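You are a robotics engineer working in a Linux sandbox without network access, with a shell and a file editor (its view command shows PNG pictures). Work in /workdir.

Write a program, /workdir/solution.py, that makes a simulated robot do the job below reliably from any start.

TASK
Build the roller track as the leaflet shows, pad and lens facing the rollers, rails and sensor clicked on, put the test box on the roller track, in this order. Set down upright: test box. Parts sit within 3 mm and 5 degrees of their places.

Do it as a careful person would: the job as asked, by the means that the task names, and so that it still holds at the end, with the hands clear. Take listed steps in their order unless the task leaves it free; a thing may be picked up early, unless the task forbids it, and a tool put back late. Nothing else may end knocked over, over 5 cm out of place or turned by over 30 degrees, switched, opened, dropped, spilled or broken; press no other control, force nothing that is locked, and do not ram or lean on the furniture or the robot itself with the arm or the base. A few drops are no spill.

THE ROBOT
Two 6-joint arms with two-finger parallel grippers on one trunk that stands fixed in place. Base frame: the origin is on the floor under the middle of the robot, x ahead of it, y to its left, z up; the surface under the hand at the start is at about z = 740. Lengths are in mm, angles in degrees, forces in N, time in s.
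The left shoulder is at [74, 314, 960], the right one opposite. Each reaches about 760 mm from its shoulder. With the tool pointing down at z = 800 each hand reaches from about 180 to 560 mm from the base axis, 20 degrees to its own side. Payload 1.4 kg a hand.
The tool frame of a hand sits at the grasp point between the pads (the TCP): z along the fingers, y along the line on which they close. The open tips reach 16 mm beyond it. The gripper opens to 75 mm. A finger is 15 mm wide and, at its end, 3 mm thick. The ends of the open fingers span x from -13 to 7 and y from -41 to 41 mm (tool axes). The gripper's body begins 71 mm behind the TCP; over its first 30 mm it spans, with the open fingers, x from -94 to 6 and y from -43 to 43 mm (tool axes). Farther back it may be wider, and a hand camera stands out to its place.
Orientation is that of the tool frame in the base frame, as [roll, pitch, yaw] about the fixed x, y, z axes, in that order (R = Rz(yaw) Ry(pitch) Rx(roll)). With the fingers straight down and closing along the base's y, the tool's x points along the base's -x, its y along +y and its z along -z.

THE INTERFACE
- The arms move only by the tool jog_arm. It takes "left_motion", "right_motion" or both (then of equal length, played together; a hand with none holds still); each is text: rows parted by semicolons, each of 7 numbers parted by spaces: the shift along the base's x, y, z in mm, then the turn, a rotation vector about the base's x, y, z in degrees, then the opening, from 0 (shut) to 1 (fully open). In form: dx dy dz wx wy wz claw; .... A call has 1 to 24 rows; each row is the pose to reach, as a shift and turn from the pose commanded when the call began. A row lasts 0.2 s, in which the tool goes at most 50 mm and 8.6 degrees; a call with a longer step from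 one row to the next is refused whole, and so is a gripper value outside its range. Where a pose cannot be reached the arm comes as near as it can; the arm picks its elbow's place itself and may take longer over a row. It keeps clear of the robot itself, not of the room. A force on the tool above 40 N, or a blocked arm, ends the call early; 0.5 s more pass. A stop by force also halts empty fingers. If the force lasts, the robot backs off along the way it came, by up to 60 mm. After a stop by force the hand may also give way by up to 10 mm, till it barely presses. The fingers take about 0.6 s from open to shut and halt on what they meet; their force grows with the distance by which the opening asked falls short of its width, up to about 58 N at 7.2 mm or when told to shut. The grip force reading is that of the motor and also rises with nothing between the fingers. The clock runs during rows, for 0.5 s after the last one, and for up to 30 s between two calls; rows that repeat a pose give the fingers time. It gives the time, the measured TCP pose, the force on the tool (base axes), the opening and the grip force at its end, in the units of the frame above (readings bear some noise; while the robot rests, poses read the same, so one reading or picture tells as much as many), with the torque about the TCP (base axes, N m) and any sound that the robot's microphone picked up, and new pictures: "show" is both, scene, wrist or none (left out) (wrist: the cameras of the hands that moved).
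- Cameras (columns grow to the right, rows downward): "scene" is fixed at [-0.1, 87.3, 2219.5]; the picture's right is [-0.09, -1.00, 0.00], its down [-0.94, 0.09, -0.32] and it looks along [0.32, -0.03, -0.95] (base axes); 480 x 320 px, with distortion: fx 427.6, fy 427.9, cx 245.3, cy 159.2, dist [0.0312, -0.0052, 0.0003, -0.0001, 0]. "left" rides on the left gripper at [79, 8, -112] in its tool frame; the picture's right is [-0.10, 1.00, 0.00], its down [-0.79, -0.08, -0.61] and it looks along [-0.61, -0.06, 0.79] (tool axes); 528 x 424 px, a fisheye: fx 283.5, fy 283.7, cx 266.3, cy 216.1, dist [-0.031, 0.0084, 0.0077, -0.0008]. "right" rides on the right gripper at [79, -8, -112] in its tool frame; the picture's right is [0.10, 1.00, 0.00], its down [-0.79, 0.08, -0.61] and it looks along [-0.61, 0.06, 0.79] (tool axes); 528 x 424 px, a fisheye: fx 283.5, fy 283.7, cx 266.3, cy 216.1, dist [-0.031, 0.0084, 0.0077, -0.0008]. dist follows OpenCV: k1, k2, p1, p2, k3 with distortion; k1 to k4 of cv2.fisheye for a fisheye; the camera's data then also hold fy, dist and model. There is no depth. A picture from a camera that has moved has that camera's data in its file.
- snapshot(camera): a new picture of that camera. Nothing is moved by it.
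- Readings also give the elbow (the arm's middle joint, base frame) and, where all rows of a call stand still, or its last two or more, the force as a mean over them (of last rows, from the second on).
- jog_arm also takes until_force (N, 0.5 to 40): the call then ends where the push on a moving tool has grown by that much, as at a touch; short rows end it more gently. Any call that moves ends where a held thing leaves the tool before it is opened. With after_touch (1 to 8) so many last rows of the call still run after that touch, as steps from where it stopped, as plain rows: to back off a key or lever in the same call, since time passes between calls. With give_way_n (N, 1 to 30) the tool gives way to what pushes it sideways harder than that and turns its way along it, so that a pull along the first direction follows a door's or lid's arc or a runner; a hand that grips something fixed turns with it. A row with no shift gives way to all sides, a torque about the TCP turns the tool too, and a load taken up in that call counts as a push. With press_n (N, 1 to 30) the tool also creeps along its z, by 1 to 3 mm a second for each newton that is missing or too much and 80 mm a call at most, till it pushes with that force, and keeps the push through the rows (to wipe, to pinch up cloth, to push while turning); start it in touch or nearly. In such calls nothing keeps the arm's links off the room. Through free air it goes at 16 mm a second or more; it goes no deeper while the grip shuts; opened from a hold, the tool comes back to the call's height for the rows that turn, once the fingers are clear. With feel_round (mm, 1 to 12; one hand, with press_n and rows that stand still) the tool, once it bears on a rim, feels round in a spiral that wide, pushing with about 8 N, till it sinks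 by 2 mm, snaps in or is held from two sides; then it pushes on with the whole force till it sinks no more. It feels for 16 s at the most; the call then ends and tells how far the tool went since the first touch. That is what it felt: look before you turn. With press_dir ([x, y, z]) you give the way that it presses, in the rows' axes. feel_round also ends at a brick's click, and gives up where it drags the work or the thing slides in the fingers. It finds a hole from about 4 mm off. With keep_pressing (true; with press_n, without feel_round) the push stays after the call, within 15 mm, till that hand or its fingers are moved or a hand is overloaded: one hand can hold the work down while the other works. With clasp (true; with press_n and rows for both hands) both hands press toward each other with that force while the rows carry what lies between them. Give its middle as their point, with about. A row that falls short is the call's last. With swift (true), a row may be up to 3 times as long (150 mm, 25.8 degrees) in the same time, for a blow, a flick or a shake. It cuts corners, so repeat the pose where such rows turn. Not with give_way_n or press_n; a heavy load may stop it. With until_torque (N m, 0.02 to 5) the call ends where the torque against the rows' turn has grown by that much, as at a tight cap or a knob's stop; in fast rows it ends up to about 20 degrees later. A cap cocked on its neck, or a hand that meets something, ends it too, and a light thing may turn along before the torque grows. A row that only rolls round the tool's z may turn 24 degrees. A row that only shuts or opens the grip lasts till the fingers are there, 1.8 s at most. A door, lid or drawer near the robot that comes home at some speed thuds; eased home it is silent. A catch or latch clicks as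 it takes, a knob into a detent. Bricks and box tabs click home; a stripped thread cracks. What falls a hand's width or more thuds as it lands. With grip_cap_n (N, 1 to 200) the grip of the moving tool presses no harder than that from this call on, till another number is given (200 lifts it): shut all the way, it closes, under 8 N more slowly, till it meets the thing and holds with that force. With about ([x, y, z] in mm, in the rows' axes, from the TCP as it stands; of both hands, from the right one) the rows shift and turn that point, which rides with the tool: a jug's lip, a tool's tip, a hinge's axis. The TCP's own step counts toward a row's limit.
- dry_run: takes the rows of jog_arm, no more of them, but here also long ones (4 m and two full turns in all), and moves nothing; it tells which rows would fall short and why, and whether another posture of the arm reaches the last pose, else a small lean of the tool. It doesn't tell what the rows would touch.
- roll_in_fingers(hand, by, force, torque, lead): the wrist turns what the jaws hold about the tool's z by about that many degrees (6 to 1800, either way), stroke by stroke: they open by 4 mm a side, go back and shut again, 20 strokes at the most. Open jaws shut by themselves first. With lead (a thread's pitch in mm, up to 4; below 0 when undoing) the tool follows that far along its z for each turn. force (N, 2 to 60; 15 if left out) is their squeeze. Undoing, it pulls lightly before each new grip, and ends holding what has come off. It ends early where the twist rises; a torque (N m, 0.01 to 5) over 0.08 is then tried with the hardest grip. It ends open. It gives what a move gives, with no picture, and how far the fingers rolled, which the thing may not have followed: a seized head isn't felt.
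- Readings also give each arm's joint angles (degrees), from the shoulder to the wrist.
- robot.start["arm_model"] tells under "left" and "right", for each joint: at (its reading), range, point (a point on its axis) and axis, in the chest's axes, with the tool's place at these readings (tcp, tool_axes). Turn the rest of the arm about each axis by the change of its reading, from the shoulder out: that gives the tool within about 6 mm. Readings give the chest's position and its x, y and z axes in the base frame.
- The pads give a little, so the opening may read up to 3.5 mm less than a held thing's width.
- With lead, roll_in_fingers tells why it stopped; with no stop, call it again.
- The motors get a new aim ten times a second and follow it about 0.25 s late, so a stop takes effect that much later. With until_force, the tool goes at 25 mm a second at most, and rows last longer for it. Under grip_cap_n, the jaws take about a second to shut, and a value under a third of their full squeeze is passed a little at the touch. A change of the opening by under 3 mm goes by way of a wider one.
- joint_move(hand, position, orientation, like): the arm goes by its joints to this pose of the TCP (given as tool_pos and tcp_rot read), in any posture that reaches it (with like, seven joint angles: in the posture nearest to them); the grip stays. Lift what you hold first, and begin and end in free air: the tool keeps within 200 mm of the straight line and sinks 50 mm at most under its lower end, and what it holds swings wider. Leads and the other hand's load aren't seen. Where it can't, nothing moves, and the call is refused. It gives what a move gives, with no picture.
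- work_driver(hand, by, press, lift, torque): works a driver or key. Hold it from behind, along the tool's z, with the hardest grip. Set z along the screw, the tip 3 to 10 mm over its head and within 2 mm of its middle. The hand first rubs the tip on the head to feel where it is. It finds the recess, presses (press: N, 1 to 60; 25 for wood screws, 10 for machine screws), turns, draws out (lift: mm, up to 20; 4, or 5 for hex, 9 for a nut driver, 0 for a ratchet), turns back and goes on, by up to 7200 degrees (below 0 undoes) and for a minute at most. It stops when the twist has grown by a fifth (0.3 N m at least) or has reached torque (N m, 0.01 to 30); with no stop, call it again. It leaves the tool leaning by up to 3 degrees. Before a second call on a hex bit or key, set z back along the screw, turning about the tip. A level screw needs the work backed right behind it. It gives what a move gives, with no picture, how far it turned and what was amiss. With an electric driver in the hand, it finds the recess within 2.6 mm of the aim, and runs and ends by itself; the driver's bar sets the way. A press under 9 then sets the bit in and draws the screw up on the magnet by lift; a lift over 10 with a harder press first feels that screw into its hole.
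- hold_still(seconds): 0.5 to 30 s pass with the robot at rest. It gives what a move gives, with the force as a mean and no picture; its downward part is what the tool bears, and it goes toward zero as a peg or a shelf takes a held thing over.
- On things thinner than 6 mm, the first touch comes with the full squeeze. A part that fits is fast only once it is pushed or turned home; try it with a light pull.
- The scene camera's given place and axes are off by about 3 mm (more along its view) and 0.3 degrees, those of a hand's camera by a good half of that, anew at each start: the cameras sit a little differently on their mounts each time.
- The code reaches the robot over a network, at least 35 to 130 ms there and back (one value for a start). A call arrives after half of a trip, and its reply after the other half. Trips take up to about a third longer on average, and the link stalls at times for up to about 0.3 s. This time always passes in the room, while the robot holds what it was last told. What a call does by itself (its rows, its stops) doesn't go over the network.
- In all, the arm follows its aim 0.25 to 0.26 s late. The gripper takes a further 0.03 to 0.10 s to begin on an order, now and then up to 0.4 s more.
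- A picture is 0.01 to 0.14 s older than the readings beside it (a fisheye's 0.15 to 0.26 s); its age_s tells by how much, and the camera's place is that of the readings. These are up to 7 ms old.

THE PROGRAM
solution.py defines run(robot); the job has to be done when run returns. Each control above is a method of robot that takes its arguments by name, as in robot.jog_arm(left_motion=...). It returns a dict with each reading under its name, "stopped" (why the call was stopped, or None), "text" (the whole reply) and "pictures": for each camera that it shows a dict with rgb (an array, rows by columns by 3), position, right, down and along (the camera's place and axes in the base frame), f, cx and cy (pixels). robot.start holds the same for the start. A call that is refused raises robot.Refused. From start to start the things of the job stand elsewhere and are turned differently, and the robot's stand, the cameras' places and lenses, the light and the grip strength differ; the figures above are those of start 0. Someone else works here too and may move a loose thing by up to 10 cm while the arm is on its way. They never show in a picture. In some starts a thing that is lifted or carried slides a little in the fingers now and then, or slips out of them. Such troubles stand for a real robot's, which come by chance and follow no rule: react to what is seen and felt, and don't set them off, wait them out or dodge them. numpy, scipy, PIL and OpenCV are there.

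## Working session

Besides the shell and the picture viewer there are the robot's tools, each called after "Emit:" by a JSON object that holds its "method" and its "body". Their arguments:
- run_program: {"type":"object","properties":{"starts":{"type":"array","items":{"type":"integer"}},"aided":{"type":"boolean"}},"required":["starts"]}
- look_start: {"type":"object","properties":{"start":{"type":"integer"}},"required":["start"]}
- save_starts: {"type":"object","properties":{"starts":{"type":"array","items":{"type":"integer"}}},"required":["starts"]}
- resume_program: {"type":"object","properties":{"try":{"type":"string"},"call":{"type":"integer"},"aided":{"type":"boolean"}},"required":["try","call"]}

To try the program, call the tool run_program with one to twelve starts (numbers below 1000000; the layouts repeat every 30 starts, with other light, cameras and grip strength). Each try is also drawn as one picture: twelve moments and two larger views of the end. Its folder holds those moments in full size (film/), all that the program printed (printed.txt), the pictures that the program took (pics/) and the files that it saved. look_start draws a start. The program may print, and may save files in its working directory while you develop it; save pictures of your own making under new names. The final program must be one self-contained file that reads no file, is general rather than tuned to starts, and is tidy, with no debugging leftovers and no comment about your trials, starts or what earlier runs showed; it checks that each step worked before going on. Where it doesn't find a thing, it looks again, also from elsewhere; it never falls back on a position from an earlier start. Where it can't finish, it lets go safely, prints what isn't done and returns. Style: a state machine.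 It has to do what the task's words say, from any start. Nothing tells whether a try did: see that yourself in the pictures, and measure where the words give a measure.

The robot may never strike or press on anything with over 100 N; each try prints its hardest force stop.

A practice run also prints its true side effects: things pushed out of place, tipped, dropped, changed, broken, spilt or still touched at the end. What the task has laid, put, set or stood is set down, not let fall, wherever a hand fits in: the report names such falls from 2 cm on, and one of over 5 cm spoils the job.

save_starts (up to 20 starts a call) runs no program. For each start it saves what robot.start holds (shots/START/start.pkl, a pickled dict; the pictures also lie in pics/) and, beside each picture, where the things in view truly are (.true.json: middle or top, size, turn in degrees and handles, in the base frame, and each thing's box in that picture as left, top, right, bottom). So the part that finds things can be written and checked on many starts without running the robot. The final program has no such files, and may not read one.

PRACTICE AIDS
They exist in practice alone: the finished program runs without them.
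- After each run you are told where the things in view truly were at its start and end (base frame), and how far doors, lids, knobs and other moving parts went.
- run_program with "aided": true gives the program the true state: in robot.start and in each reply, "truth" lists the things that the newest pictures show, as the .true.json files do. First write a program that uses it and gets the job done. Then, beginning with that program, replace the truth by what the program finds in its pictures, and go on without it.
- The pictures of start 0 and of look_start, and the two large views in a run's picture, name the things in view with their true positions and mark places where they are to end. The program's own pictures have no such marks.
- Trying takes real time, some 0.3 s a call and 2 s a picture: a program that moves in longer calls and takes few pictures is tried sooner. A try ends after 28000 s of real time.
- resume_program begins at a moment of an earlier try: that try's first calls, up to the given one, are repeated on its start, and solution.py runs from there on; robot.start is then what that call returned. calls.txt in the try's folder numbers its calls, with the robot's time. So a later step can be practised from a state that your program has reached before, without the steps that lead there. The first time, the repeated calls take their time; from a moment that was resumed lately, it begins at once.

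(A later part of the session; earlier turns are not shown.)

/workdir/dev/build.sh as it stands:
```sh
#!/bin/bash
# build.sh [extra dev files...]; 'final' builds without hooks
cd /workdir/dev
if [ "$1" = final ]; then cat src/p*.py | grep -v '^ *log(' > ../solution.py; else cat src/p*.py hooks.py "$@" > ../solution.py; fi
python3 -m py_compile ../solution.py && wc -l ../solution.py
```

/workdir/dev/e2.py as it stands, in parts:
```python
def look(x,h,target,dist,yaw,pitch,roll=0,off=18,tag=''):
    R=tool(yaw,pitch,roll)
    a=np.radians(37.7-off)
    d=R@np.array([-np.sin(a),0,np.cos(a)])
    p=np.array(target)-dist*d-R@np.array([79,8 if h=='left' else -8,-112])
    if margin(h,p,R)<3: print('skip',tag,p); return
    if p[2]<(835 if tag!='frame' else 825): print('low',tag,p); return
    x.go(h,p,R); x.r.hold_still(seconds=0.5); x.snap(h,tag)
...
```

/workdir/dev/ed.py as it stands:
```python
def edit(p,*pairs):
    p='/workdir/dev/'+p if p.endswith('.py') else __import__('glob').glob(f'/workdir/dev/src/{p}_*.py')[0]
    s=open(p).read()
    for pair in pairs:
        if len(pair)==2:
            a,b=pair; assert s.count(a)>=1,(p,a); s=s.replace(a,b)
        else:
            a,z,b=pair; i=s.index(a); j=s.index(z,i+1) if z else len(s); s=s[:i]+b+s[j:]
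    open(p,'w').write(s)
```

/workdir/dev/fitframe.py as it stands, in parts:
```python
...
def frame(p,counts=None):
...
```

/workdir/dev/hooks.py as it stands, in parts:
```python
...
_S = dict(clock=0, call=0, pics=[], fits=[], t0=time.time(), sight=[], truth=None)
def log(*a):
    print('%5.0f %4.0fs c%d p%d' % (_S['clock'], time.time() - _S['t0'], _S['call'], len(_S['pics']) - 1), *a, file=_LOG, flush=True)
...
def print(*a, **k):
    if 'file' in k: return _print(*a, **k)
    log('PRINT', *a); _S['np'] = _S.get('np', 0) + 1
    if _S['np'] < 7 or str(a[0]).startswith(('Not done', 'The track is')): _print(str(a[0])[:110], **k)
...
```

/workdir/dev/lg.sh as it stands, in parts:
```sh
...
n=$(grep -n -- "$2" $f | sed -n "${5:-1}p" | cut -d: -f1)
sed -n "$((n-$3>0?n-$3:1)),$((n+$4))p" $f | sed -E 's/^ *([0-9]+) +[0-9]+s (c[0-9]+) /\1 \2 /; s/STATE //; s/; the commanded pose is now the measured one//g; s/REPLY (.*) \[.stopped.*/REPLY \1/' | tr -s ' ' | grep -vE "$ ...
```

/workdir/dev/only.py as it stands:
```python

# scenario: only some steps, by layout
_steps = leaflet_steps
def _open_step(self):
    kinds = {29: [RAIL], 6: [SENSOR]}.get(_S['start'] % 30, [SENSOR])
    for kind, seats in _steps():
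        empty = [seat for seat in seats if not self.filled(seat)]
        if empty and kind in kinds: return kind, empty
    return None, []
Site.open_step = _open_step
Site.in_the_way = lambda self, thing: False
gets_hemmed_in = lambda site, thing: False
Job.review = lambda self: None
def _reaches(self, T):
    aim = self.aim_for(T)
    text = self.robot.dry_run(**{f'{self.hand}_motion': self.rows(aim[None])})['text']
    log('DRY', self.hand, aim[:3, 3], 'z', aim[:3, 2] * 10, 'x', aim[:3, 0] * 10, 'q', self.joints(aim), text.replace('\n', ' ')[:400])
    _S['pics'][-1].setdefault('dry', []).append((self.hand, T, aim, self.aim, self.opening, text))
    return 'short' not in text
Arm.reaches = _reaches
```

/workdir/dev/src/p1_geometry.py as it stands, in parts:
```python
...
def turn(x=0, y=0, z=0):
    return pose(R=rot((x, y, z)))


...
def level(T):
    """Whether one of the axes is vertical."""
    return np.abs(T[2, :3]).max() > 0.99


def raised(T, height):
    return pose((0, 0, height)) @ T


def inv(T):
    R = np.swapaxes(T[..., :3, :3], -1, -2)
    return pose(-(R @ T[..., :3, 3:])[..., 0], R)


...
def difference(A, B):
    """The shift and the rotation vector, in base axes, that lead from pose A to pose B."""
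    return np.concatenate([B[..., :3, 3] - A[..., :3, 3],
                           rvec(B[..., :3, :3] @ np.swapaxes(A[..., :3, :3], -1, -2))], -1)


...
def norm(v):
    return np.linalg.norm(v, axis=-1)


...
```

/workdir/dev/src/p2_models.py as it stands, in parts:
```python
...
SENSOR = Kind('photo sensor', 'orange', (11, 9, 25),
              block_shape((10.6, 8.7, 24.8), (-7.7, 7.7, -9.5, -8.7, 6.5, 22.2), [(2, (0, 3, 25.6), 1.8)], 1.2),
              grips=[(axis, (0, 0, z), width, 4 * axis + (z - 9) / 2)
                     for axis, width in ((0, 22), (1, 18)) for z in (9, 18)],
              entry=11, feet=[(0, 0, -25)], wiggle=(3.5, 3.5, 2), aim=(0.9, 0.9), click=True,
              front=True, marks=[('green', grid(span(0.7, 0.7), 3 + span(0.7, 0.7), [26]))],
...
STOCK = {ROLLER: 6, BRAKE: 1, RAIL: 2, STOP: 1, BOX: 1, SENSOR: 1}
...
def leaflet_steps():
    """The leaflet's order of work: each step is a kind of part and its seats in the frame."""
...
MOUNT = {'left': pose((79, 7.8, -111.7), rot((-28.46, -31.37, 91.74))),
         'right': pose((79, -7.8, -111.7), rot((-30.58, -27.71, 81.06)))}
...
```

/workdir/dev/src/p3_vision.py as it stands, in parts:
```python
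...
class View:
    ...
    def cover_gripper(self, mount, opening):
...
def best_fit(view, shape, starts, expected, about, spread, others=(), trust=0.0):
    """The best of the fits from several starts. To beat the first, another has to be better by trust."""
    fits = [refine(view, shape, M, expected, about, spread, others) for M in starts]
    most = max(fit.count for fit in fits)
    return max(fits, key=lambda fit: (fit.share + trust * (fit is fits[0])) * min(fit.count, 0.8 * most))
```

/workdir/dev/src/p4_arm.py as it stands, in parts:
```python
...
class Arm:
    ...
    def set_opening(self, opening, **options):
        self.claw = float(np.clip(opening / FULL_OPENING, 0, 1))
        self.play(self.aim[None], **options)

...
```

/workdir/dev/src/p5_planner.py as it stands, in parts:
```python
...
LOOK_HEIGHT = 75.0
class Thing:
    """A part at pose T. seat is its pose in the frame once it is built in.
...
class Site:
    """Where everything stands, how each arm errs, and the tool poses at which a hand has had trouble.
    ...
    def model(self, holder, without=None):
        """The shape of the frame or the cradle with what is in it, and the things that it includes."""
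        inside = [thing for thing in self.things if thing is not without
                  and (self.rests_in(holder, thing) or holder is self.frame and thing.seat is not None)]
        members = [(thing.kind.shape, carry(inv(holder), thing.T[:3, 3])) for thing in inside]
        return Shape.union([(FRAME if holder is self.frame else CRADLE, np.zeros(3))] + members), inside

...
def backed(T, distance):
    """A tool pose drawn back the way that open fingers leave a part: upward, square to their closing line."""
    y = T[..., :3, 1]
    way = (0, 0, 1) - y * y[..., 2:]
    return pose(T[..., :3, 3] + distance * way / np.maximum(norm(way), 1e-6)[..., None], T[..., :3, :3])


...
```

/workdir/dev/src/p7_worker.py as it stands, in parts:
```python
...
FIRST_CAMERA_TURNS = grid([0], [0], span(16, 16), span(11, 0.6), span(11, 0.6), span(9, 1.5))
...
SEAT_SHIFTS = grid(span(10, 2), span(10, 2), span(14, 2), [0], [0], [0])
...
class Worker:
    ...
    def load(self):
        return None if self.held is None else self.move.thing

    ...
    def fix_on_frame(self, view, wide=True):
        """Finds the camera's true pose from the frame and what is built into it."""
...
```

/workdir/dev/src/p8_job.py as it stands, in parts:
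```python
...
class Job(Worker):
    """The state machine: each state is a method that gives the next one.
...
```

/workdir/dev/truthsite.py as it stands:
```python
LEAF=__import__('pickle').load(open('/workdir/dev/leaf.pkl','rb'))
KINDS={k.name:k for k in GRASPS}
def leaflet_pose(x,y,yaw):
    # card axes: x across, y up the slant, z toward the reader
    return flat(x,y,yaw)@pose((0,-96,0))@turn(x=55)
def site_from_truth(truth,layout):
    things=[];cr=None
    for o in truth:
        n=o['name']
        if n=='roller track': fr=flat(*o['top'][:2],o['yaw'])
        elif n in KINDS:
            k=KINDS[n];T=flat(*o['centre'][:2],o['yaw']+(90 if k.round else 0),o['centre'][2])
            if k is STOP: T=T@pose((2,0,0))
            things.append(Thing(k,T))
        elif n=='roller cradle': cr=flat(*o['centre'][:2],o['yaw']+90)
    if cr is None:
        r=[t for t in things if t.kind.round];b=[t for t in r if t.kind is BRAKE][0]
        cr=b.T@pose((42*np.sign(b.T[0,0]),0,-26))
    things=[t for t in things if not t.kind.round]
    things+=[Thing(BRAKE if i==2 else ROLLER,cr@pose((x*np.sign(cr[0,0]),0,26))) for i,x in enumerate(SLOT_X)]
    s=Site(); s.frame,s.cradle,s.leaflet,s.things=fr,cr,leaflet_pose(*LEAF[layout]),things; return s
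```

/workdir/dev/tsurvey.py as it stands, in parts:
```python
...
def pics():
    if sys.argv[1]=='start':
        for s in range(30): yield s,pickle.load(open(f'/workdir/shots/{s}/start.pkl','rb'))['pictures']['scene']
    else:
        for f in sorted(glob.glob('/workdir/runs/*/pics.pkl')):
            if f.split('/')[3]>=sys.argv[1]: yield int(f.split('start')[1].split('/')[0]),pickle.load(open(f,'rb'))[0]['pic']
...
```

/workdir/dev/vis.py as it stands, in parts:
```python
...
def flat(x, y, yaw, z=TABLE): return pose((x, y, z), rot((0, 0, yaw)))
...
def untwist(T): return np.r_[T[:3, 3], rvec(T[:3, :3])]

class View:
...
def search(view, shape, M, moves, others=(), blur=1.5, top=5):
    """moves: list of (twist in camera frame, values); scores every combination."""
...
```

```bash
cd /workdir/dev && sed -n 1,300p src/p5_planner.py
```

```text
# ---------------------------------------------------------------------------------------------
# The map and the planner
# ---------------------------------------------------------------------------------------------

TABLE_SOLIDS = [((400, 0, TABLE - 200), (900, 1200, 200), 0)]
ROBOT_SOLIDS = [((40, 0, 835), (109, 423, 20), 0), ((-20, 0, 900), (121, 141, 400), 0)]    # less the map's error
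LEAFLET_SOLIDS = [((0, 160, -40), (212, 162, 41), 0)]
LOOK_HEIGHT = 75.0


class Thing:
    """A part at pose T. seat is its pose in the frame once it is built in.

    sure tells whether it is known how it faces; fallen, that it may have come to rest anyhow near T.
    """

    def __init__(self, kind, T, seat=None):
        self.kind, self.T, self.seat = kind, T, seat
        self.sure, self.fallen, self.misses, self.shifts = not kind.front, False, 0, 0

    def doubt(self):
        if self.kind.falls:
            self.sure, self.fallen = False, True


class Obstacles:
    """Rounded boxes, each with the distance that one would like to keep from it."""

    def __init__(self, members):
        solids = [(T @ pose(middle), half, radius, wish)
                  for T, group, wish in members for middle, half, radius in group]
        back, self.half, self.radius, self.wish = (np.array(column) for column in zip(*solids))
        self.back = inv(back)

    def distances(self, points, radii, only=slice(None)):
        """For points (... x n x 3) with radii: the least distance from each solid."""
        back = self.back[only]
        local = (points @ back[:, :3, :3].reshape(-1, 3).T).reshape(points.shape[:-1] + (-1, 3)) + back[:, :3, 3]
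        out = np.abs(local) - self.half[only]
        gap = np.sqrt((np.maximum(out, 0) ** 2).sum(-1)) + np.minimum(out.max(-1), 0)
        return (gap - np.reshape(radii, (-1, 1))).min(-2) - self.radius[only]

    def cost(self, points, radii):
        """For each set of balls: infinite if they touch, else rising as they come closer than wished."""
        flock = points.reshape(-1, 3)
        middle = (flock.min(0) + flock.max(0)) / 2
        near = self.distances(middle[None], norm(flock - middle).max() + 60) < 0
        gaps = self.distances(points, radii, near)
        lack = np.maximum(1 - gaps / self.wish[near], 0)
        return np.where(gaps.min(-1) < 0.8, np.inf, 40 * (lack ** 2).sum(-1))


def part_balls(kind):
    """Balls that roughly fill a part."""
    radius = min(kind.half.min(), 14)
    middles = grid(*(np.linspace(radius - h, h - radius, int((h - radius) / 10 + 0.99) + 1) for h in kind.half))
    return np.c_[middles, np.full(len(middles), radius + 2)]


def robot_balls(hand, tools, balls):
    """The balls that ride on the tool and those of the arm, for a stack of tool poses."""
    middles, radii = arm_balls(hand, posture_of(hand, tools))
    return np.concatenate([carry(tools, balls[:, :3]), middles], 1), np.r_[balls[:, 3], radii]


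def arm_solids(hand, tool, opening):
    middles, radii = robot_balls(hand, tool[None], gripper_balls(round(opening)))
    return [(middle, (0, 0, 0), radius) for middle, radius in zip(middles[0], radii)]


class Site:
    """Where everything stands, how each arm errs, and the tool poses at which a hand has had trouble.

    waiting holds the solids of an arm that stands still while the other works close by.
    dropped are the kinds of part that have slipped out, and may no longer be upright.
    """

    def __init__(self):
        self.frame = self.cradle = self.leaflet = None
        self.sightings = {hand: Sightings(hand) for hand in SIDE}
        self.things, self.waiting, self.dropped, self.shunned = [], [], set(), {hand: [] for hand in SIDE}

    def obstacles(self, without=None, wary=0):
        members = [(np.eye(4), TABLE_SOLIDS, 3), (np.eye(4), ROBOT_SOLIDS, 50), (self.leaflet, LEAFLET_SOLIDS, 35),
                   (self.frame, FRAME_SOLIDS, 6), (self.cradle, CRADLE_SOLIDS, 5), (np.eye(4), self.waiting, 30)]
        members += [(thing.T, thing.kind.solids, 5 if thing.kind.round or thing.seat is not None else 18)
                    for thing in self.things if thing is not without]
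        return Obstacles([(T, solids, wish + wary) for T, solids, wish in members if T is not None])

    def aversion(self, hand, tools):
        """The cost of tool poses that are like those at which the hand has had trouble."""
        def likeness(T):
            apart, turned = norm(tools[:, :3, 3] - T[:3, 3]), 3 - (tools * T)[:, :3, :3].sum((1, 2))
            return np.exp(-(apart / 30) ** 2 - turned / 0.06)

        return 40 * sum(map(likeness, self.shunned[hand]))

    def work_area(self):
        """The middle and the reach of the table's top around the frame."""
        return self.frame[:2, 3] + (50, 0), np.array([290, 620])

    def bears(self, points):
        """Whether all the points (... x n x 3) are well within the table's edges."""
        middle, reach = self.work_area()
        return (np.abs(points[..., :2] - middle) < reach - 15).all((-1, -2))

    def missing(self):
        return [kind for kind, count in STOCK.items() for _ in range(count - sum(t.kind is kind for t in self.things))]

    def slots(self, holder):
        height = AXLE_HEIGHT if holder is self.frame else CRADLE_AXLE_HEIGHT
        return [holder @ pose((x, 0, height)) for x in SLOT_X]

    def taken(self, T):
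        return any(norm(thing.T[:3, 3] - T[:3, 3]) < 12 for thing in self.things)

    def rests_in(self, holder, thing):
        return (thing.kind.round and holder is not None
                and any(norm(thing.T[:3, 3] - T[:3, 3]) < 8 for T in self.slots(holder)))

    def model(self, holder, without=None):
        """The shape of the frame or the cradle with what is in it, and the things that it includes."""
        inside = [thing for thing in self.things if thing is not without
                  and (self.rests_in(holder, thing) or holder is self.frame and thing.seat is not None)]
        members = [(thing.kind.shape, carry(inv(holder), thing.T[:3, 3])) for thing in inside]
        return Shape.union([(FRAME if holder is self.frame else CRADLE, np.zeros(3))] + members), inside

    def over_frame(self, thing, margin=0):
        x, y, _ = carry(inv(self.frame), thing.T[:3, 3])
        return abs(x - 15) < 185 + margin and abs(y - 12) < 103 + margin

    def on_table(self, thing):
        return not thing.kind.round and thing.T[2, 3] < TABLE + thing.kind.half[2] + 15

    def built_up_to(self, kind):
        """A copy of the map as it will be when the turn of a kind of part comes."""
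        site, steps = copy.copy(self), leaflet_steps()
        earlier = dict(steps[:[step[0] for step in steps].index(kind)])
        site.things = ([thing for thing in self.things if thing.kind not in earlier]
                       + [Thing(sort, self.frame @ seat, seat) for sort, seats in earlier.items() for seat in seats])
        return site

    def in_the_way(self, thing):
        """Whether a loose part reaches in between the frame's plates."""
        x, y, _ = carry(inv(self.frame) @ thing.T, thing.kind.skin).T
        between = (x > -145) & (x < 174) & (np.abs(y) < 66)
        return thing.seat is None and not self.rests_in(self.frame, thing) and between.any()

    def filled(self, seat):
        return any(thing.seat is not None and np.allclose(thing.seat, seat) for thing in self.things)

    def open_step(self):
        """The first step that is not done: its kind of part and its empty seats."""
        for kind, seats in leaflet_steps():
            empty = [seat for seat in seats if not self.filled(seat)]
            if empty:
                return kind, empty
        return None, []

    def spots(self, thing):
        """Poses at which a part can be put by, each with a cost for the lack of room there."""
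        if thing.kind.round:
            return [(T, 0) for holder in (self.frame, self.cradle) for T in self.slots(holder) if not self.taken(T)]
        balls, obstacles = part_balls(thing.kind), self.obstacles(without=thing)
        places, spots = self.work_area()[0] + grid(range(-250, 101, 50), span(450, 50)), []
        for yaw in range(0, 360 // len(thing.kind.turns), 30):
            T = np.array([flat(x, y, yaw, TABLE + thing.kind.half[2]) for x, y in places])
            room = obstacles.distances(carry(T, balls[:, :3]), balls[:, 3], slice(1, None)).min(1)
            x, y, _ = carry(inv(self.frame), T[:, :3, 3]).T
            good = self.bears(carry(T, balls[:, :3])) & (room > 22) & ((np.abs(x) > 190) | (np.abs(y) > 90))
            spots += [(spot, max(0, 60 - r) / 5) for spot, r in zip(T[good], room[good])]
        return spots


def blindness(kind, grasp):
    """The cost of a grasp in which the hand camera looks at the part end on, or has the fingers before its eye."""
    if kind.eye is None:
        return 0
    x, _, z = carry(inv(grasp), [kind.eye, np.multiply(kind.eye, (-1, -1, 1))]).T
    clear = ((x > 22) & (x < 79 + 0.02 * (z + 112)) & (z > -70)).any()
    return 12 * (not clear) + max(0, kind.half[2] + 40 - carry(grasp, CAMERA_PLACE)[2])


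def grasps_of(kind, grips, leans):
    """Tool poses in the part's axes, with the width between the fingers and a cost for each."""
    tools, widths, costs = [], [], []
    itself, thin = Obstacles([(np.eye(4), kind.solids, 1)]), np.eye(3)[kind.half[:2].argmin()]
    for axis, point, width, cost in grips:
        closing, body = np.eye(3)[axis], gripper_balls(opening_for(kind, width))
        body, ahead = body[body[:, 2] < -45], (0, 0, -1) if axis < 2 else -np.sign(point) * thin
        for y in (closing, -closing):
            for lean in leans:
                z = rot(lean * closing) @ ahead
                G = pose(point, np.c_[np.cross(y, z), y, z])
                crowding = 0.5 * max(0, 14 - itself.distances(carry(G, body[:, :3]), body[:, 3]).min()) ** 2
                if crowding < 50:
                    tools.append(G)
                    widths.append(width)
                    costs.append(cost + crowding + (blindness(kind, G) if axis < 2 else 0))
    return np.array(tools), np.array(widths), np.array(costs)


def opening_for(kind, width):
    return min(width + 2 * kind.gap, FULL_OPENING)


def lying_grips(kind):
    """Grips on a part that lies on its side: the sensor is taken by its sides, the others by top and bottom."""
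    axes, depth = np.eye(3), np.maximum(19 - kind.half, kind.half - 14)
    if kind is SENSOR:
        return [(1 - up, side * depth[up] * axes[up] + (0, 0, 12), 2 * kind.half[1 - up], 0)
                for up in (0, 1) for side in (1, -1)]
    up = kind.half[:2].argmin()
    return [(2, side * depth[up] * axes[up] + along * axes[1 - up], 2 * kind.half[2], (along / 28) ** 2)
            for side in (1, -1) for along in span(kind.half.max() - 15, 50)]


GRASPS = {kind: grasps_of(kind, kind.grips, span(75, 3.75 if kind is SENSOR else 7.5)) for kind in STOCK}
LYING_GRASPS = {kind: grasps_of(kind, lying_grips(kind), span(135 if kind is SENSOR else 60, 7.5))
                for kind in STOCK if kind.falls}


def grasps_at(kind, T):
    """The grasps that suit a part that is upright, lies on its side or is upside down."""
    tools, widths, costs = GRASPS[kind]
    return LYING_GRASPS[kind] if abs(T[2, 2]) < 0.7 else (turn(x=180 * (T[2, 2] < 0)) @ tools, widths, costs)


def slants_of(kind):
    """A loose part tips and turns into fingers that close askew: the (tilt, yaw, cost) that it allows."""
    tilts = [0] if kind.round else span(44 if kind is RAIL else 22, 11)
    yaws = span(28, 14) if kind is SENSOR else [0]
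    return [(tilt, yaw, np.hypot(tilt, 0.7 * yaw) ** 1.5 / 3.7) for tilt in tilts for yaw in yaws]


def cants_of(kind):
    """A rail can be started on its pins a little canted, and pressed home afterwards."""
    return [(0, 0, 0)] + [(tilt, 0, 40 + tilt ** 2) for tilt in span(16, 4) if tilt and kind is RAIL]


def backed(T, distance):
    """A tool pose drawn back the way that open fingers leave a part: upward, square to their closing line."""
    y = T[..., :3, 1]
    way = (0, 0, 1) - y * y[..., 2:]
    return pose(T[..., :3, 3] + distance * way / np.maximum(norm(way), 1e-6)[..., None], T[..., :3, :3])


def strain(hand, tools):
    """The cost of working near the ends of the joints, at these tool poses and above them."""
    u = posture_of(hand, tools)
    room = np.minimum(joint_room(hand, u), joint_room(hand, u + [0, 0, 0.7 * LOOK_HEIGHT, 0, 0, 0]) + 4)
    return np.where(room < -2.5, np.inf, np.maximum(25 - room, 0) ** 2 / 40 + 12 * np.maximum(4 - room, 0))


class Stance:
    """All the ways in which one hand can hold a part at one pose, with their costs.

    Reach is reckoned for all at once; the room for the gripper and the arm's error only when a grasp is asked about.
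    """

    def __init__(self, site, hand, thing, T, obstacles, slants=((0, 0, 0),), grasps=None):
        self.hand, self.kind, self.T, self.obstacles = hand, thing.kind, T, obstacles
        self.sightings, self.grasps = site.sightings[hand], grasps or GRASPS[thing.kind]
        rolls = [turn(y=angle) for angle in (span(40, 8) if thing.kind.round else [0])]
        alike = T @ np.array([flip @ roll for flip in thing.kind.turns for roll in rolls])
        square = (alike[:, None] @ self.grasps[0]).reshape(-1, 4, 4)
        hinge, up = np.cross(square[:, :3, 1], (0, 0, 1)), np.tile((0, 0, 1), (len(square), 1))
        tools = np.concatenate([displaced(square, np.c_[abs(tilt) / 6 * up, tilt * hinge + yaw * up])
                                for tilt, yaw, _ in slants])
        lean = np.degrees(np.arccos(np.clip(-tools[:, 2, 2], -1, 1)))
        cost = (strain(hand, tools) + site.aversion(hand, tools) + (lean / 13) ** 2
                + np.repeat([slant[2] for slant in slants], len(square)))
        cost[np.abs(tools[:, 2, 1]) > 0.8] = np.inf
        self.tools, self.cost = tools.reshape(-1, len(self.grasps[0]), 4, 4), cost.reshape(-1, len(self.grasps[0]))
        self.checked = np.zeros(self.cost.shape, bool)

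    def tool(self, g):
        return self.tools[self.cost[:, g].argmin(), g]

    def screened(self, tool):
        """Whether something stands between the hand camera and the top of the part."""
        line = np.linspace(raised(self.T, self.kind.half[2])[:3, 3], carry(tool, CAMERA_PLACE), 20)
        return self.obstacles.distances(line[1:], 0).min() < 1

    def firm(self, g):
        """Whether the cheapest way with grasp g was checked for room; if not, it is now."""
        t = self.cost[:, g].argmin()
        if self.checked[t, g]:
            return True
        balls = gripper_balls(opening_for(self.kind, self.grasps[1][g]))
        way = np.array([backed(self.tools[t, g], distance) for distance in (0, 15, 40)])
        self.cost[t, g] += self.obstacles.cost(*robot_balls(self.hand, way, balls)).max()
        if self.cost[t, g] < np.inf:
            planned, read = strain(self.hand, np.array([way[0], displaced(way[0], -self.sightings.error(way[0]))]))
            self.cost[t, g] += max(0, min(read, 150) - planned) + 25 * self.screened(way[2])
        self.checked[t, g] = True
        return False
```

```bash
cd /workdir/dev && cat load.py | head -20; cat > /tmp/y1.py <<'E'
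from load import *
import json
np.set_printoptions(precision=1,suppress=True)
def vw_of(p):
    v=View(p['pic'],p['grey']); v.T=p['T']; v.free=np.unpackbits(p['free'])[:v.free.size].reshape(v.free.shape); return v
K={k.name:k for k in STOCK}
for r,true in (('038_start36006',5),('038_start36036',-4),('038_start36066',8),('038_start36096',-8),('038_start36121',0),('038_start36152',0),('037_start123456',0),('037_start216',0),('035_start216',0),('035_start217',0),('035_start218',0)):
    try: P=pickle.load(open(f'/workdir/runs/{r}/pics.pkl','rb'))
    except Exception as e: print(r,e); continue
    p=[p for p in P if p['step']=='verify' and p['state']['things'][p['state']['target']][0]=='photo sensor'][-1]
    st=p['state']; s=Site(); s.frame=st['frame']; s.cradle=st['cradle']; s.things=[Thing(K[n],T,seat) for n,T,seat in st['things']]
    th=s.things[st['target']]; v=vw_of(p); shape,_=s.model(s.frame,th); others=[(shape,inv(v.T)@s.frame)]
    e=inv(v.T)@th.T; out=[]
    for sp in ((3,4,3,2,2,2),(3,4,3,2,2,12),(3,3,3,1,1,12)):
        f=best_fit(v,SENSOR.shape,[e@turn(z=a) for a in ((0,) if sp[5]<3 else (0,6,-6))],e,e,sp,others); out.append('%.1f (%.2f)'%(untwist(inv(e)@f.M)[5],f.share))
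    way=v.T[:3,3]-th.T[:3,3]
    print(r,true,out,'elev %.0f dist %.0f'%(np.degrees(np.arcsin(way[2]/norm(way))),norm(way)))
# 036
s=Site(); s.frame=flat(455,-91,-90)
s.things=[Thing(k,s.frame@seat,seat) for k,seats in leaflet_steps()[:4] for seat in seats]
shape,_=s.model(s.frame); seat=s.frame@leaflet_steps()[4][1][0]
for n,h,op in ((398,46,20),(401,16,20),(404,0,20),(410,0,42)):
    d=json.load(open(f'/workdir/runs/036_start123456/pics/{n}_right.json')); d['rgb']=cv2.imread(f'/workdir/runs/036_start123456/pics/{n}_right.png')[:,:,::-1]
    v=View(d,np.array([160,160,160.])); v.cover_gripper(MOUNT['right'],op); read=v.T
    e=inv(v.T)@s.frame
    f=best_fit(v,shape,[e]+search(v,shape,e,np.eye(4),FIRST_CAMERA_TURNS,[],6),e,inv(MOUNT['right']),(30,30,30,10,10,10),[(SENSOR.shape,inv(v.T)@raised(seat,h))])
    v.T=s.frame@inv(f.M); e=inv(v.T)@raised(seat,h); others=[(shape,f.M)]
    g=best_fit(v,SENSOR.shape,[m@turn(z=a) for m in [e]+search(v,SENSOR.shape,e,e,SEAT_SHIFTS,others,2) for a in (0,5,-5)],e,e,(8,8,8,5,5,12),others)
    print(n,'frame %.2f %d'%(f.share,f.count),'err',difference(read,v.T),'sensor %.2f %d'%(g.share,g.count),untwist(inv(e)@g.M),'in tool',(MOUNT['right']@g.M)[:3,3], 'x axis',(MOUNT['right']@g.M)[:3,0]*57.3)
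E
PYTHONPATH=.:$PYTHONPATH python3 /tmp/y1.py
```

```text
import os; os.environ['OMP_NUM_THREADS']='1';os.environ['OPENBLAS_NUM_THREADS']='1'
import sys,pickle,json,glob,time; sys.path.insert(0,'/workdir/dev')
import view as vw
log=lambda *a:None
for _f in sorted(glob.glob('/workdir/dev/src/p*.py'))+['/workdir/dev/truthsite.py']: exec(compile(open(_f).read(),_f,'exec'))
np.set_printoptions(precision=2,suppress=True,linewidth=200)
def truth_of(s): return json.load(open(f'/workdir/shots/{s%30}/pics/000_scene.true.json'))['things']
038_start36006 5 ['3.7 (0.81)', '4.5 (0.82)', '4.5 (0.81)'] elev 50 dist 181
038_start36036 -4 ['-1.9 (0.84)', '-3.1 (0.85)', '-3.1 (0.85)'] elev 53 dist 189
038_start36066 8 ['6.2 (0.84)', '7.6 (0.85)', '7.6 (0.85)'] elev 51 dist 186
038_start36096 -8 ['-4.8 (0.82)', '-8.5 (0.84)', '-8.5 (0.84)'] elev 49 dist 192
038_start36121 0 ['-0.2 (0.82)', '-0.3 (0.82)', '-0.2 (0.81)'] elev 50 dist 186
038_start36152 0 ['0.4 (0.80)', '0.6 (0.80)', '0.6 (0.80)'] elev 34 dist 160
037_start123456 0 ['-0.0 (0.83)', '-0.0 (0.83)', '0.1 (0.82)'] elev 53 dist 187
037_start216 0 ['-0.6 (0.84)', '-0.7 (0.84)', '-0.7 (0.84)'] elev 52 dist 186
035_start216 0 ['0.6 (0.81)', '1.0 (0.81)', '1.1 (0.81)'] elev 50 dist 185
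035_start217 0 ['0.7 (0.83)', '1.4 (0.83)', '1.3 (0.83)'] elev 47 dist 188
035_start218 0 ['-0.1 (0.82)', '-0.1 (0.82)', '0.1 (0.82)'] elev 51 dist 190
398 frame 0.68 1092 err [-2.2 -6.   0.1 -1.4 -2.8  4. ] sensor 0.80 165 [ 4.1 -3.   2.1  0.5 -0.   8.4] in tool [11.9 -0.5  5.6] x axis [ -7.1 -56.7   4.8]
401 frame 0.64 993 err [-1.6 -6.8 -0.1 -1.3 -2.8  3.9] sensor 0.81 135 [ 0.3 -0.1  1.5 -0.1 -0.3  2.9] in tool [11.7 -1.   5.9] x axis [ -2.9 -57.2   1.2]
404 frame 0.64 919 err [-1.7 -6.9 -0.3 -1.2 -3.1  3.9] sensor 0.81 104 [ 0.4 -0.6  1.1 -0.3 -1.6 -0.8] in tool [12.6 -1.5  5. ] x axis [ -0.5 -57.3  -1.9]
410 frame 0.69 862 err [-2.7 -5.   0.8 -1.6 -2.8  3.9] sensor 0.80 253 [ 0.1 -0.4  0.5  0.  -0.7  3.7] in tool [50.3  0.4 69.3] x axis [ -3.4 -57.2   1.7]
```

```bash
cd /workdir/dev && cat > /tmp/e.py <<'E'
from ed import edit
edit('p7',("""        spread = (3, lengthwise, 3, 2, 2, 2) if level(thing.T) else kind.stride / 3
""","""        spread = (3, lengthwise, 3, 2, 2, 12 if kind is SENSOR else 2) if level(thing.T) else kind.stride / 3
"""))
E
PYTHONPATH=.:$PYTHONPATH python3 /tmp/e.py
cat > askew.py <<'E'

# scenario: the sensor is mounted askew on purpose
_align0 = Job.align
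def _align(self):
    m = self.move
    if m.thing.kind is SENSOR and m.seat is not None and not _S.get('askew'):
        _S['askew'] = (7, -7)[_S['start'] // 30 % 2]
        m.place = m.place @ turn(z=_S['askew'])
        print('askew %d' % _S['askew'])
    return _align0(self)
_align.__name__ = 'align'
Job.align = _align
E
cat > tryfix.py <<'E'

_judge0 = Job.judge
def _judge(self):
    arm, move = self.arm, self.move
    off = untwist(inv(move.rest) @ move.thing.T)
    if move.thing.kind is SENSOR and move.seat is not None and arm.clicked and abs(off[5]) > 3 and move.thing.misses < 3:
        print('turned %.1f' % off[5]); move.thing.misses += 1
        if _S['start'] // 60 % 2:
            return self.choose
        tool = move.rest @ move.grasp
        for _ in range(2):
            arm.move(backed(tool, 35)); self.fix_on_frame(arm.look())
        arm.move(tool, 12); arm.move(tool)
        arm.set_opening(0, grip_cap_n=200)
        log('   GRIP', arm.opening, difference(tool, arm.true()))
        if move.thing.misses > 1:
            arm.move(move.rest @ turn(z=-off[5] * (move.thing.misses - 1)) @ move.grasp)
            log('   GRIP', arm.opening, difference(tool, arm.true()))
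            arm.move(tool)
        arm.set_opening(move.opening)
        arm.move(backed(arm.true(), LOOK_HEIGHT), step=20)
        return self.verify
    return _judge0(self)
_judge.__name__ = 'judge'
Job.judge = _judge
E
./build.sh only.py askew.py tryfix.py
```

```text
2652 ../solution.py
```

Emit:
{"method": "run_program", "body": {"starts": [36006,36031,36066,36092], "aided": true}}

```text
start 36006: the program ran to its end; ended at 217 s after 132 calls; force stops 0; side effects: none; picture: runs/039_start36006/film.png
truly, at the start (base frame, mm): track roller middle [335.0, 168.0, 766.0], turned -162.0 degrees; track roller middle [375.0, 181.0, 766.0], turned -162.0 degrees; track roller middle [455.0, 206.0, 766.0], turned -162.0 degrees; track roller middle [495.0, 219.0, 766.0], turned -162.0 degrees; track roller middle [535.0, 232.0, 766.0], turned -162.0 degrees; brake roller middle [415.0, 193.0, 766.0], turned -162.0 degrees; track roller middle [575.0, 245.0, 766.0], turned -162.0 degrees; end stop middle [467.0, -105.0, 771.0], turned 3.0 degrees; guide rail middle [265.0, -432.0, 753.0], turned 88.0 degrees; guide rail middle [293.0, -97.0, 753.0], turned -98.0 degrees; photo sensor middle [594.0, -494.0, 765.0], turned -120.0 degrees; test box middle [493.0, -343.0, 775.0], turned 100.0 degrees; roller track top [455.0, -91.0, 796.0], turned -90.0 degrees; roller cradle middle [455.0, 206.0, 754.0], turned -72.0 degrees; leaflet middle [703.0, -196.0, 873.0], turned -85.0 degrees
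truly, at the end (base frame, mm): track roller middle [335.0, 168.0, 766.0], turned -162.0 degrees; track roller middle [375.0, 181.0, 766.0], turned -162.0 degrees; track roller middle [455.0, 206.0, 766.0], turned -162.0 degrees; track roller middle [495.0, 219.0, 766.0], turned -162.0 degrees; track roller middle [535.0, 232.0, 766.0], turned -162.0 degrees; brake roller middle [415.0, 193.0, 766.0], turned -162.0 degrees; track roller middle [575.0, 245.0, 766.0], turned -162.0 degrees; end stop middle [467.0, -105.0, 771.0], turned 3.0 degrees; guide rail middle [265.0, -432.0, 753.0], turned 88.0 degrees; guide rail middle [293.0, -97.0, 753.0], turned -98.0 degrees; photo sensor middle [555.0, -154.0, 823.0], turned -86.0 degrees; test box middle [493.0, -343.0, 775.0], turned 100.0 degrees; roller track top [455.0, -91.0, 796.0], turned -90.0 degrees; leaflet middle [703.0, -196.0, 873.0], turned -85.0 degrees; roller cradle middle [455.0, 206.0, 754.0], turned -72.0 degrees
askew 7
turned 4.5
turned 4.1
turned 4.3
Not done: track roller, track roller, track roller, track roller, track roller, track roller, brake roller, gu

start 36031: the program ran to its end; ended at 129 s after 97 calls; force stops 0; side effects: none; picture: runs/039_start36031/film.png
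truly, at the start (base frame, mm): track roller middle [355.0, 254.0, 766.0], turned -153.0 degrees; track roller middle [392.0, 273.0, 766.0], turned -153.0 degrees; track roller middle [467.0, 311.0, 766.0], turned -153.0 degrees; track roller middle [504.0, 331.0, 766.0], turned -153.0 degrees; track roller middle [541.0, 350.0, 766.0], turned -153.0 degrees; brake roller middle [429.0, 292.0, 766.0], turned -153.0 degrees; track roller middle [579.0, 369.0, 766.0], turned -153.0 degrees; end stop middle [597.0, -441.0, 771.0], turned -118.0 degrees; guide rail middle [292.0, -12.0, 753.0], turned 103.0 degrees; guide rail middle [213.0, -123.0, 753.0], turned -90.0 degrees; photo sensor middle [317.0, -238.0, 765.0], turned -38.0 degrees; test box middle [345.0, -405.0, 775.0], turned 113.0 degrees; roller track top [455.0, -41.0, 796.0], turned -90.0 degrees; roller cradle middle [466.0, 311.0, 754.0], turned -63.0 degrees
truly, at the end (base frame, mm): track roller middle [355.0, 254.0, 766.0], turned -153.0 degrees; track roller middle [392.0, 273.0, 766.0], turned -153.0 degrees; track roller middle [467.0, 311.0, 766.0], turned -153.0 degrees; track roller middle [504.0, 331.0, 766.0], turned -153.0 degrees; track roller middle [541.0, 350.0, 766.0], turned -153.0 degrees; brake roller middle [429.0, 292.0, 766.0], turned -153.0 degrees; track roller middle [579.0, 369.0, 766.0], turned -153.0 degrees; end stop middle [597.0, -441.0, 771.0], turned -118.0 degrees; guide rail middle [292.0, -12.0, 753.0], turned 103.0 degrees; guide rail middle [213.0, -123.0, 753.0], turned -90.0 degrees; photo sensor middle [555.0, -104.0, 823.0], turned -90.0 degrees; roller track top [455.0, -41.0, 796.0], turned -90.0 degrees; leaflet middle [744.0, -113.0, 873.0], turned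 -102.0 degrees
askew -7
turned -7.0
The photo sensor is not in its place.
Not done: track roller, track roller, track roller, track roller, track roller, track roller, brake roller, gu

start 36066: the program ran to its end; ended at 131 s after 95 calls; force stops 0; side effects: none; picture: runs/039_start36066/film.png
truly, at the start (base frame, mm): track roller middle [335.0, 168.0, 766.0], turned -162.0 degrees; track roller middle [375.0, 181.0, 766.0], turned -162.0 degrees; track roller middle [455.0, 206.0, 766.0], turned -162.0 degrees; track roller middle [495.0, 219.0, 766.0], turned -162.0 degrees; track roller middle [535.0, 232.0, 766.0], turned -162.0 degrees; brake roller middle [415.0, 193.0, 766.0], turned -162.0 degrees; track roller middle [575.0, 245.0, 766.0], turned -162.0 degrees; end stop middle [467.0, -105.0, 771.0], turned 3.0 degrees; guide rail middle [265.0, -432.0, 753.0], turned 88.0 degrees; guide rail middle [293.0, -97.0, 753.0], turned -98.0 degrees; photo sensor middle [594.0, -494.0, 765.0], turned -120.0 degrees; test box middle [493.0, -343.0, 775.0], turned 100.0 degrees; roller track top [455.0, -91.0, 796.0], turned -90.0 degrees; roller cradle middle [455.0, 206.0, 754.0], turned -72.0 degrees; leaflet middle [703.0, -196.0, 873.0], turned -85.0 degrees
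truly, at the end (base frame, mm): track roller middle [335.0, 168.0, 766.0], turned -162.0 degrees; track roller middle [375.0, 181.0, 766.0], turned -162.0 degrees; track roller middle [455.0, 206.0, 766.0], turned -162.0 degrees; track roller middle [495.0, 219.0, 766.0], turned -162.0 degrees; track roller middle [535.0, 232.0, 766.0], turned -162.0 degrees; brake roller middle [415.0, 193.0, 766.0], turned -162.0 degrees; track roller middle [575.0, 245.0, 766.0], turned -162.0 degrees; end stop middle [467.0, -105.0, 771.0], turned 3.0 degrees; guide rail middle [265.0, -432.0, 753.0], turned 88.0 degrees; guide rail middle [293.0, -97.0, 753.0], turned -98.0 degrees; photo sensor middle [555.0, -154.0, 823.0], turned -90.0 degrees; test box middle [493.0, -343.0, 775.0], turned 100.0 degrees; roller track top [455.0, -91.0, 796.0], turned -90.0 degrees; leaflet middle [703.0, -196.0, 873.0], turned -85.0 degrees; roller cradle middle [455.0, 206.0, 754.0], turned -72.0 degrees
askew 7
turned 6.5
Not done: track roller, track roller, track roller, track roller, track roller, track roller, brake roller, gu

start 36092: the program ran to its end; ended at 164 s after 113 calls; force stops 0; side effects: none; picture: runs/039_start36092/film.png
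truly, at the start (base frame, mm): track roller middle [375.0, 442.0, 766.0], turned 173.0 degrees; track roller middle [417.0, 437.0, 766.0], turned 173.0 degrees; track roller middle [500.0, 427.0, 766.0], turned 173.0 degrees; track roller middle [542.0, 422.0, 766.0], turned 173.0 degrees; track roller middle [584.0, 417.0, 766.0], turned 173.0 degrees; brake roller middle [458.0, 432.0, 766.0], turned 173.0 degrees; track roller middle [625.0, 412.0, 766.0], turned 173.0 degrees; end stop middle [754.0, -204.0, 771.0], turned -119.0 degrees; guide rail middle [347.0, 89.0, 753.0], turned -95.0 degrees; guide rail middle [437.0, 109.0, 753.0], turned -89.0 degrees; photo sensor middle [548.0, -211.0, 765.0], turned 97.0 degrees; test box middle [416.0, -203.0, 775.0], turned -104.0 degrees; roller track top [555.0, 109.0, 796.0], turned -90.0 degrees; roller cradle middle [499.0, 427.0, 754.0], turned -97.0 degrees
truly, at the end (base frame, mm): track roller middle [375.0, 442.0, 766.0], turned 173.0 degrees; track roller middle [417.0, 437.0, 766.0], turned 173.0 degrees; track roller middle [500.0, 427.0, 766.0], turned 173.0 degrees; track roller middle [542.0, 422.0, 766.0], turned 173.0 degrees; track roller middle [584.0, 417.0, 766.0], turned 173.0 degrees; brake roller middle [458.0, 432.0, 766.0], turned 173.0 degrees; track roller middle [625.0, 412.0, 766.0], turned 173.0 degrees; end stop middle [754.0, -204.0, 771.0], turned -119.0 degrees; guide rail middle [347.0, 89.0, 753.0], turned -95.0 degrees; guide rail middle [437.0, 109.0, 753.0], turned -89.0 degrees; photo sensor middle [655.0, 46.0, 823.0], turned -90.0 degrees; test box middle [416.0, -203.0, 775.0], turned -104.0 degrees; roller track top [555.0, 109.0, 796.0], turned -90.0 degrees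; leaflet middle [821.0, 227.0, 873.0], turned -93.0 degrees; roller cradle middle [499.0, 427.0, 754.0], turned -97.0 degrees
askew -7
turned -6.1
Not done: track roller, track roller, track roller, track roller, track roller, track roller, brake roller, gu
```

```bash
cd /workdir/runs && for r in 039_start36006 039_start36031 039_start36066 039_start36092; do echo == $r; sed -n '/seated/,$p' $r/log.txt | sed -E 's/^ *([0-9]+) +[0-9]+s (c[0-9]+) /\2 /; s/STATE //' | tr -s ' ' | grep -E "seated|GRIP|REPLY|approach|bring|PRINT" | tail -12 | cut -c1-120; done
```

```text
== 039_start36006
c132 p30 seated [ 0.1 1.2 -2. -2.5 -0.2 3.5]
c132 p30 PRINT Not done: track roller, track roller, track roller, track roller, track roller, track roller, brake rolle
== 039_start36031
c60 p14 seated [ 0.3 1.2 -0.8 -2.7 -0.6 0.3]
c60 p14 PRINT The photo sensor is not in its place.
c60 p14 approach photo sensor right seat [ 558.2 -101.1 822.2] [ 557. -100.9 823. ] tool [ 0.4 -0. -0.9] [ 0.4 0. -0.9] 
c70 p16 REPLY None ['heard: snap']
c71 p16 REPLY None ['heard: pop']
c71 p16 bring
c89 p21 REPLY None ['heard: snap']
c97 p23 seated [ 0.3 0.7 -1.3 -2.1 -0.4 -0.7]
c97 p23 PRINT Not done: track roller, track roller, track roller, track roller, track roller, track roller, brake roller
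== 039_start36066
c95 p22 seated [ 0.1 0.1 -0.4 -0.3 -0.6 -0.5]
c95 p22 PRINT Not done: track roller, track roller, track roller, track roller, track roller, track roller, brake roller
== 039_start36092
c41 p8 seated [-2.9 2.4 0. 0. 0. -1.4]
c41 p8 approach photo sensor left seat [ 559.4 -139.4 765. ] [655.9 46.4 823. ] tool [ 0.6 -0.4 -0.7] [ 0.8 0. -0.7] gra
c54 p10 bring
c58 p11 PRINT askew -7
c72 p15 REPLY None ['heard: snap']
c78 p16 PRINT turned -6.1
c78 p16 approach photo sensor left seat [654.9 46.8 823.2] [655.9 46.4 823. ] tool [ 0.7 -0.1 -0.7] [ 0.8 0. -0.7] grasp
c89 p18 REPLY None ['heard: pop']
c89 p18 bring
c108 p23 REPLY None ['heard: snap']
c113 p24 seated [-0. -0.1 -0.5 -1. -0.2 0.4]
c113 p24 PRINT Not done: track roller, track roller, track roller, track roller, track roller, track roller, brake rolle
```

```bash
cd /workdir/dev && sed -n 300,425p src/p5_planner.py; sed -n 262,305p src/p2_models.py
```

```text
def facing_like(kind, T, like):
    """Of the poses that a part looks the same in, the one that is turned least from another."""
    return max((T @ flip for flip in kind.turns), key=lambda option: option[:3, 0] @ like[:3, 0])


class Move:
    """One pick and place. It ends in a seat, or at a place from which the next move goes on."""

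    def __init__(self, thing, start, end, seat):
        self.thing, self.hand, self.start, self.end, self.seat = thing, start.hand, start, end, seat
        self.grasp = self.width = self.opening = self.pick = self.place = self.rest = None

    def in_the_air(self):
        return self.rest[2, 3] > TABLE + 150

    def totals(self):
        return self.start.cost.min(0) + self.end.cost.min(0) + self.end.grasps[2]

    def bound(self):
        return self.totals().min()

    def settle(self, limit):
        """Chooses the grasp and gives its cost, or infinity if that is not below the limit.

        grasp is the tool in the axes of the held part, pick the tool in those of the part as it lies now.
        place is the pose of the part while it is still held at the end, rest its pose once it is let go.
        """
        while True:
            totals = self.totals()
            g = totals.argmin()
            if totals[g] >= limit:
                return np.inf
            if self.start.firm(g) and self.end.firm(g):
                break
        self.grasp, self.width = self.end.grasps[0][g], self.end.grasps[1][g]
        self.opening = opening_for(self.thing.kind, self.width)
        self.pick, place = inv(self.thing.T) @ self.start.tool(g), self.end.tool(g) @ inv(self.grasp)
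        self.rest, feet = facing_like(self.thing.kind, self.end.T, place), self.thing.kind.feet
        self.place = pose((carry(self.rest, feet) - carry(place, feet)).mean(0)) @ place
        return totals[g]


def cheapest(chains, limit=1000.0):
    """Of chains (extra cost, moves) the first move of the cheapest, and the chain's cost."""
    best = None
    bounds = [extra + sum(move.bound() for move in moves) for extra, moves in chains]
    for i in np.argsort(bounds):
        if bounds[i] >= limit:
            break
        total, moves = chains[i]
        for k, move in enumerate(moves):
            total += move.settle(limit - total - sum(later.bound() for later in moves[k + 1:]))
            if total >= limit:
                break
        else:
            best, limit = moves[0], total
    return best, limit


REGRASP_COST = 30.0
RISK = 250.0    # the cost from which a grip on a toppled part is not tried
HANDY = np.array([330, 0, TABLE])


def plan_move(site, things, seat=None):
    """The next move that brings one of the things to the seat, or None. Without a seat it is put by at a free spot."""
    direct, stances, aside = [], {}, seat is None
    if aside:
        seat = dict(leaflet_steps())[things[0].kind][0]
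    for thing in things:
        obstacles = site.obstacles(without=thing)
        starts = [Stance(site, hand, thing, thing.T, obstacles, slants_of(thing.kind)) for hand in SIDE]
        ends = [Stance(site, hand, thing, site.frame @ seat, obstacles, cants_of(thing.kind)) for hand in SIDE]
        stances[thing] = starts, ends
        direct += [(8.0 * thing.misses, [Move(thing, start, end, seat)]) for start, end in zip(starts, ends)]
    best, limit = cheapest([] if aside else direct)
    if limit < REGRASP_COST:
        return best
    thing = min(things, key=lambda t: min(start.cost.min() for start in stances[t][0]) + 8.0 * t.misses)
    starts, ends = stances[thing]
    chains = []
    for T, crowding in site.spots(thing):
        there = [Stance(site, hand, thing, T, starts[0].obstacles) for hand in SIDE]
        crowding += REGRASP_COST + (norm(T[:3, 3] - thing.T[:3, 3]) + norm(T[:2, 3] - site.frame[:2, 3])) / 200
        chains += [(crowding, [Move(thing, starts[i], there[i], None), Move(thing, there[j], ends[j], seat)])
                   for i in (0, 1) for j in (0, 1)]
    return cheapest(chains, limit)[0] or best


def pickings(site, thing, T, obstacles, slants=((0, 0, 0),)):
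    """For each hand, a move that only grips a part at pose T."""
    stances = [Stance(site, hand, thing, T, obstacles, slants, grasps_at(thing.kind, T)) for hand in SIDE]
    return [Move(thing, stance, stance, None) for stance in stances]


def picking_cost(site, thing):
    moves = pickings(site, thing, thing.T, site.obstacles(without=thing), slants_of(thing.kind))
    return cheapest([(0, [move]) for move in moves])[1] / 2


def gets_hemmed_in(site, thing):
    """Whether a part beside the frame is much harder to pick up once the track is built that far."""
    if not site.on_table(thing) or norm(thing.T[:2, 3] - site.frame[:2, 3]) > 260:
        return False
    later = picking_cost(site.built_up_to(thing.kind), thing)
    log('   hemmed', thing.kind.name, round(later), later > 30 and round(picking_cost(site, thing)))
    return later > 30 and later > picking_cost(site, thing) + 15


def plan_ending(site, move, held, seat=None):
    """The move as it can end with the part as it is now held: in the seat, else at a free spot. Or None."""
    thing, grasps = move.thing, (inv(held)[None], np.array([move.width]), np.zeros(1))
    obstacles = site.obstacles(without=thing)

    def ending(T, seat, *slants):
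        end = Stance(site, move.hand, thing, T, obstacles, *slants, grasps=grasps)
        return [Move(thing, end, end, seat)]

    seated = seat is not None and cheapest([(0, ending(site.frame @ seat, seat, cants_of(thing.kind)))], 400)[0]
    return seated or cheapest([(crowding + norm(T[:3, 3] - move.rest[:3, 3]) / 50, ending(T, None))
                               for T, crowding in site.spots(thing)])[0]


def plan_taking(site, thing, T, giver, tool, opening, limit=1000.0):
# The gripper, in tool axes. A finger's section is (z, thickness, x of its back edge).
FINGER = np.array([(16, 3.0, -6), (14, 3.1, -6.1), (8, 4.15, -13.2), (0, 5.6, -21.1), (-10, 7.3, -29.1),
                   (-22, 12.1, -39.1), (-34, 17.1, -49.1), (-46, 22.1, -62), (-58, 24.5, -88)])
FINGER_FRONT, FULL_OPENING = 6.5, 75.0
SHUT_TIPS = pose((0, 0, 18))
GAZE = np.array([-0.21, 0, 0.978])      # the hand camera's line of sight that is clear of the fingers
CAMERA_PLACE = np.array([79, 0, -112])
MOUNT = {'left': pose((79, 7.8, -111.7), rot((-28.46, -31.37, 91.74))),
         'right': pose((79, -7.8, -111.7), rot((-30.58, -27.71, 81.06)))}


def finger_shape(opening):
    """The edges of the fingers that stand out against the table."""
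    lines = []
    for s in (1, -1):
        outer = [(6, s * (opening / 2 + thick), z) for z, thick, _ in FINGER[1:-1]]
        back = [(x, s * (opening / 2 + 0.04 * (16 - z)), z) for z, _, x in FINGER[1:-2]]
        tip = [(3, s * (opening / 2 + 0.5), 21.3), (3, s * (opening / 2 + 2), 21.3)]
        lines += [*zip(outer, outer[1:]), *zip(back, back[1:])] + 4 * [tip]
    return Shape(lines=lines, step=1.5)


@lru_cache(None)
def gripper_balls(opening):
    """Balls (x, y, z, radius) that fill the gripper."""
    balls = []
    for z in (14.5, 11, 7, 2, -4, -11, -19, -28, -38, -48):
        thick, back = (np.interp(-z, -FINGER[:, 0], FINGER[:, i]) for i in (1, 2))
        y = opening / 2 + 0.04 * (16 - z) + thick / 2
        for x in np.linspace(back + thick / 2, FINGER_FRONT - thick / 2, 4 if z > 5 or z < -30 else 5):
            balls += [(x, y, z, thick / 2), (x, -y, z, thick / 2)]
    balls += [(x, y, -72, 17) for x in (-79, -56, -32, -9) for y in (-35, 0, 35)]
    balls += [(-44, 0, z, 33) for z in (-100, -130, -166)]
    balls += [(x, 0, -120, 15) for x in (5, 30, 55)] + [(85, 0, -120, 25)]
    return np.array(balls)


def arm_balls(hand, u):
    """Balls that fill the wrist and the forearm, for a stack of postures."""
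    pitch, lean = np.radians(u[:, 3]), np.radians(joints_of(hand, u)[:, 1])
    end, elbow = np.array(forearm_end(u)), np.array([20 + UPPER_ARM * np.sin(lean), UPPER_ARM * np.cos(lean)])
    motor = np.array([u[:, 1] + 65 * np.cos(pitch), u[:, 2] - 65 * np.sin(pitch)])
    middles = [motor] + [end + (elbow - end) * part for part in (0, 0.25, 0.5, 0.75, 1)]
    return np.stack([in_arm_plane(hand, u, *m) for m in middles], 1), np.array([36, 45, 45, 45, 45, 45])
```

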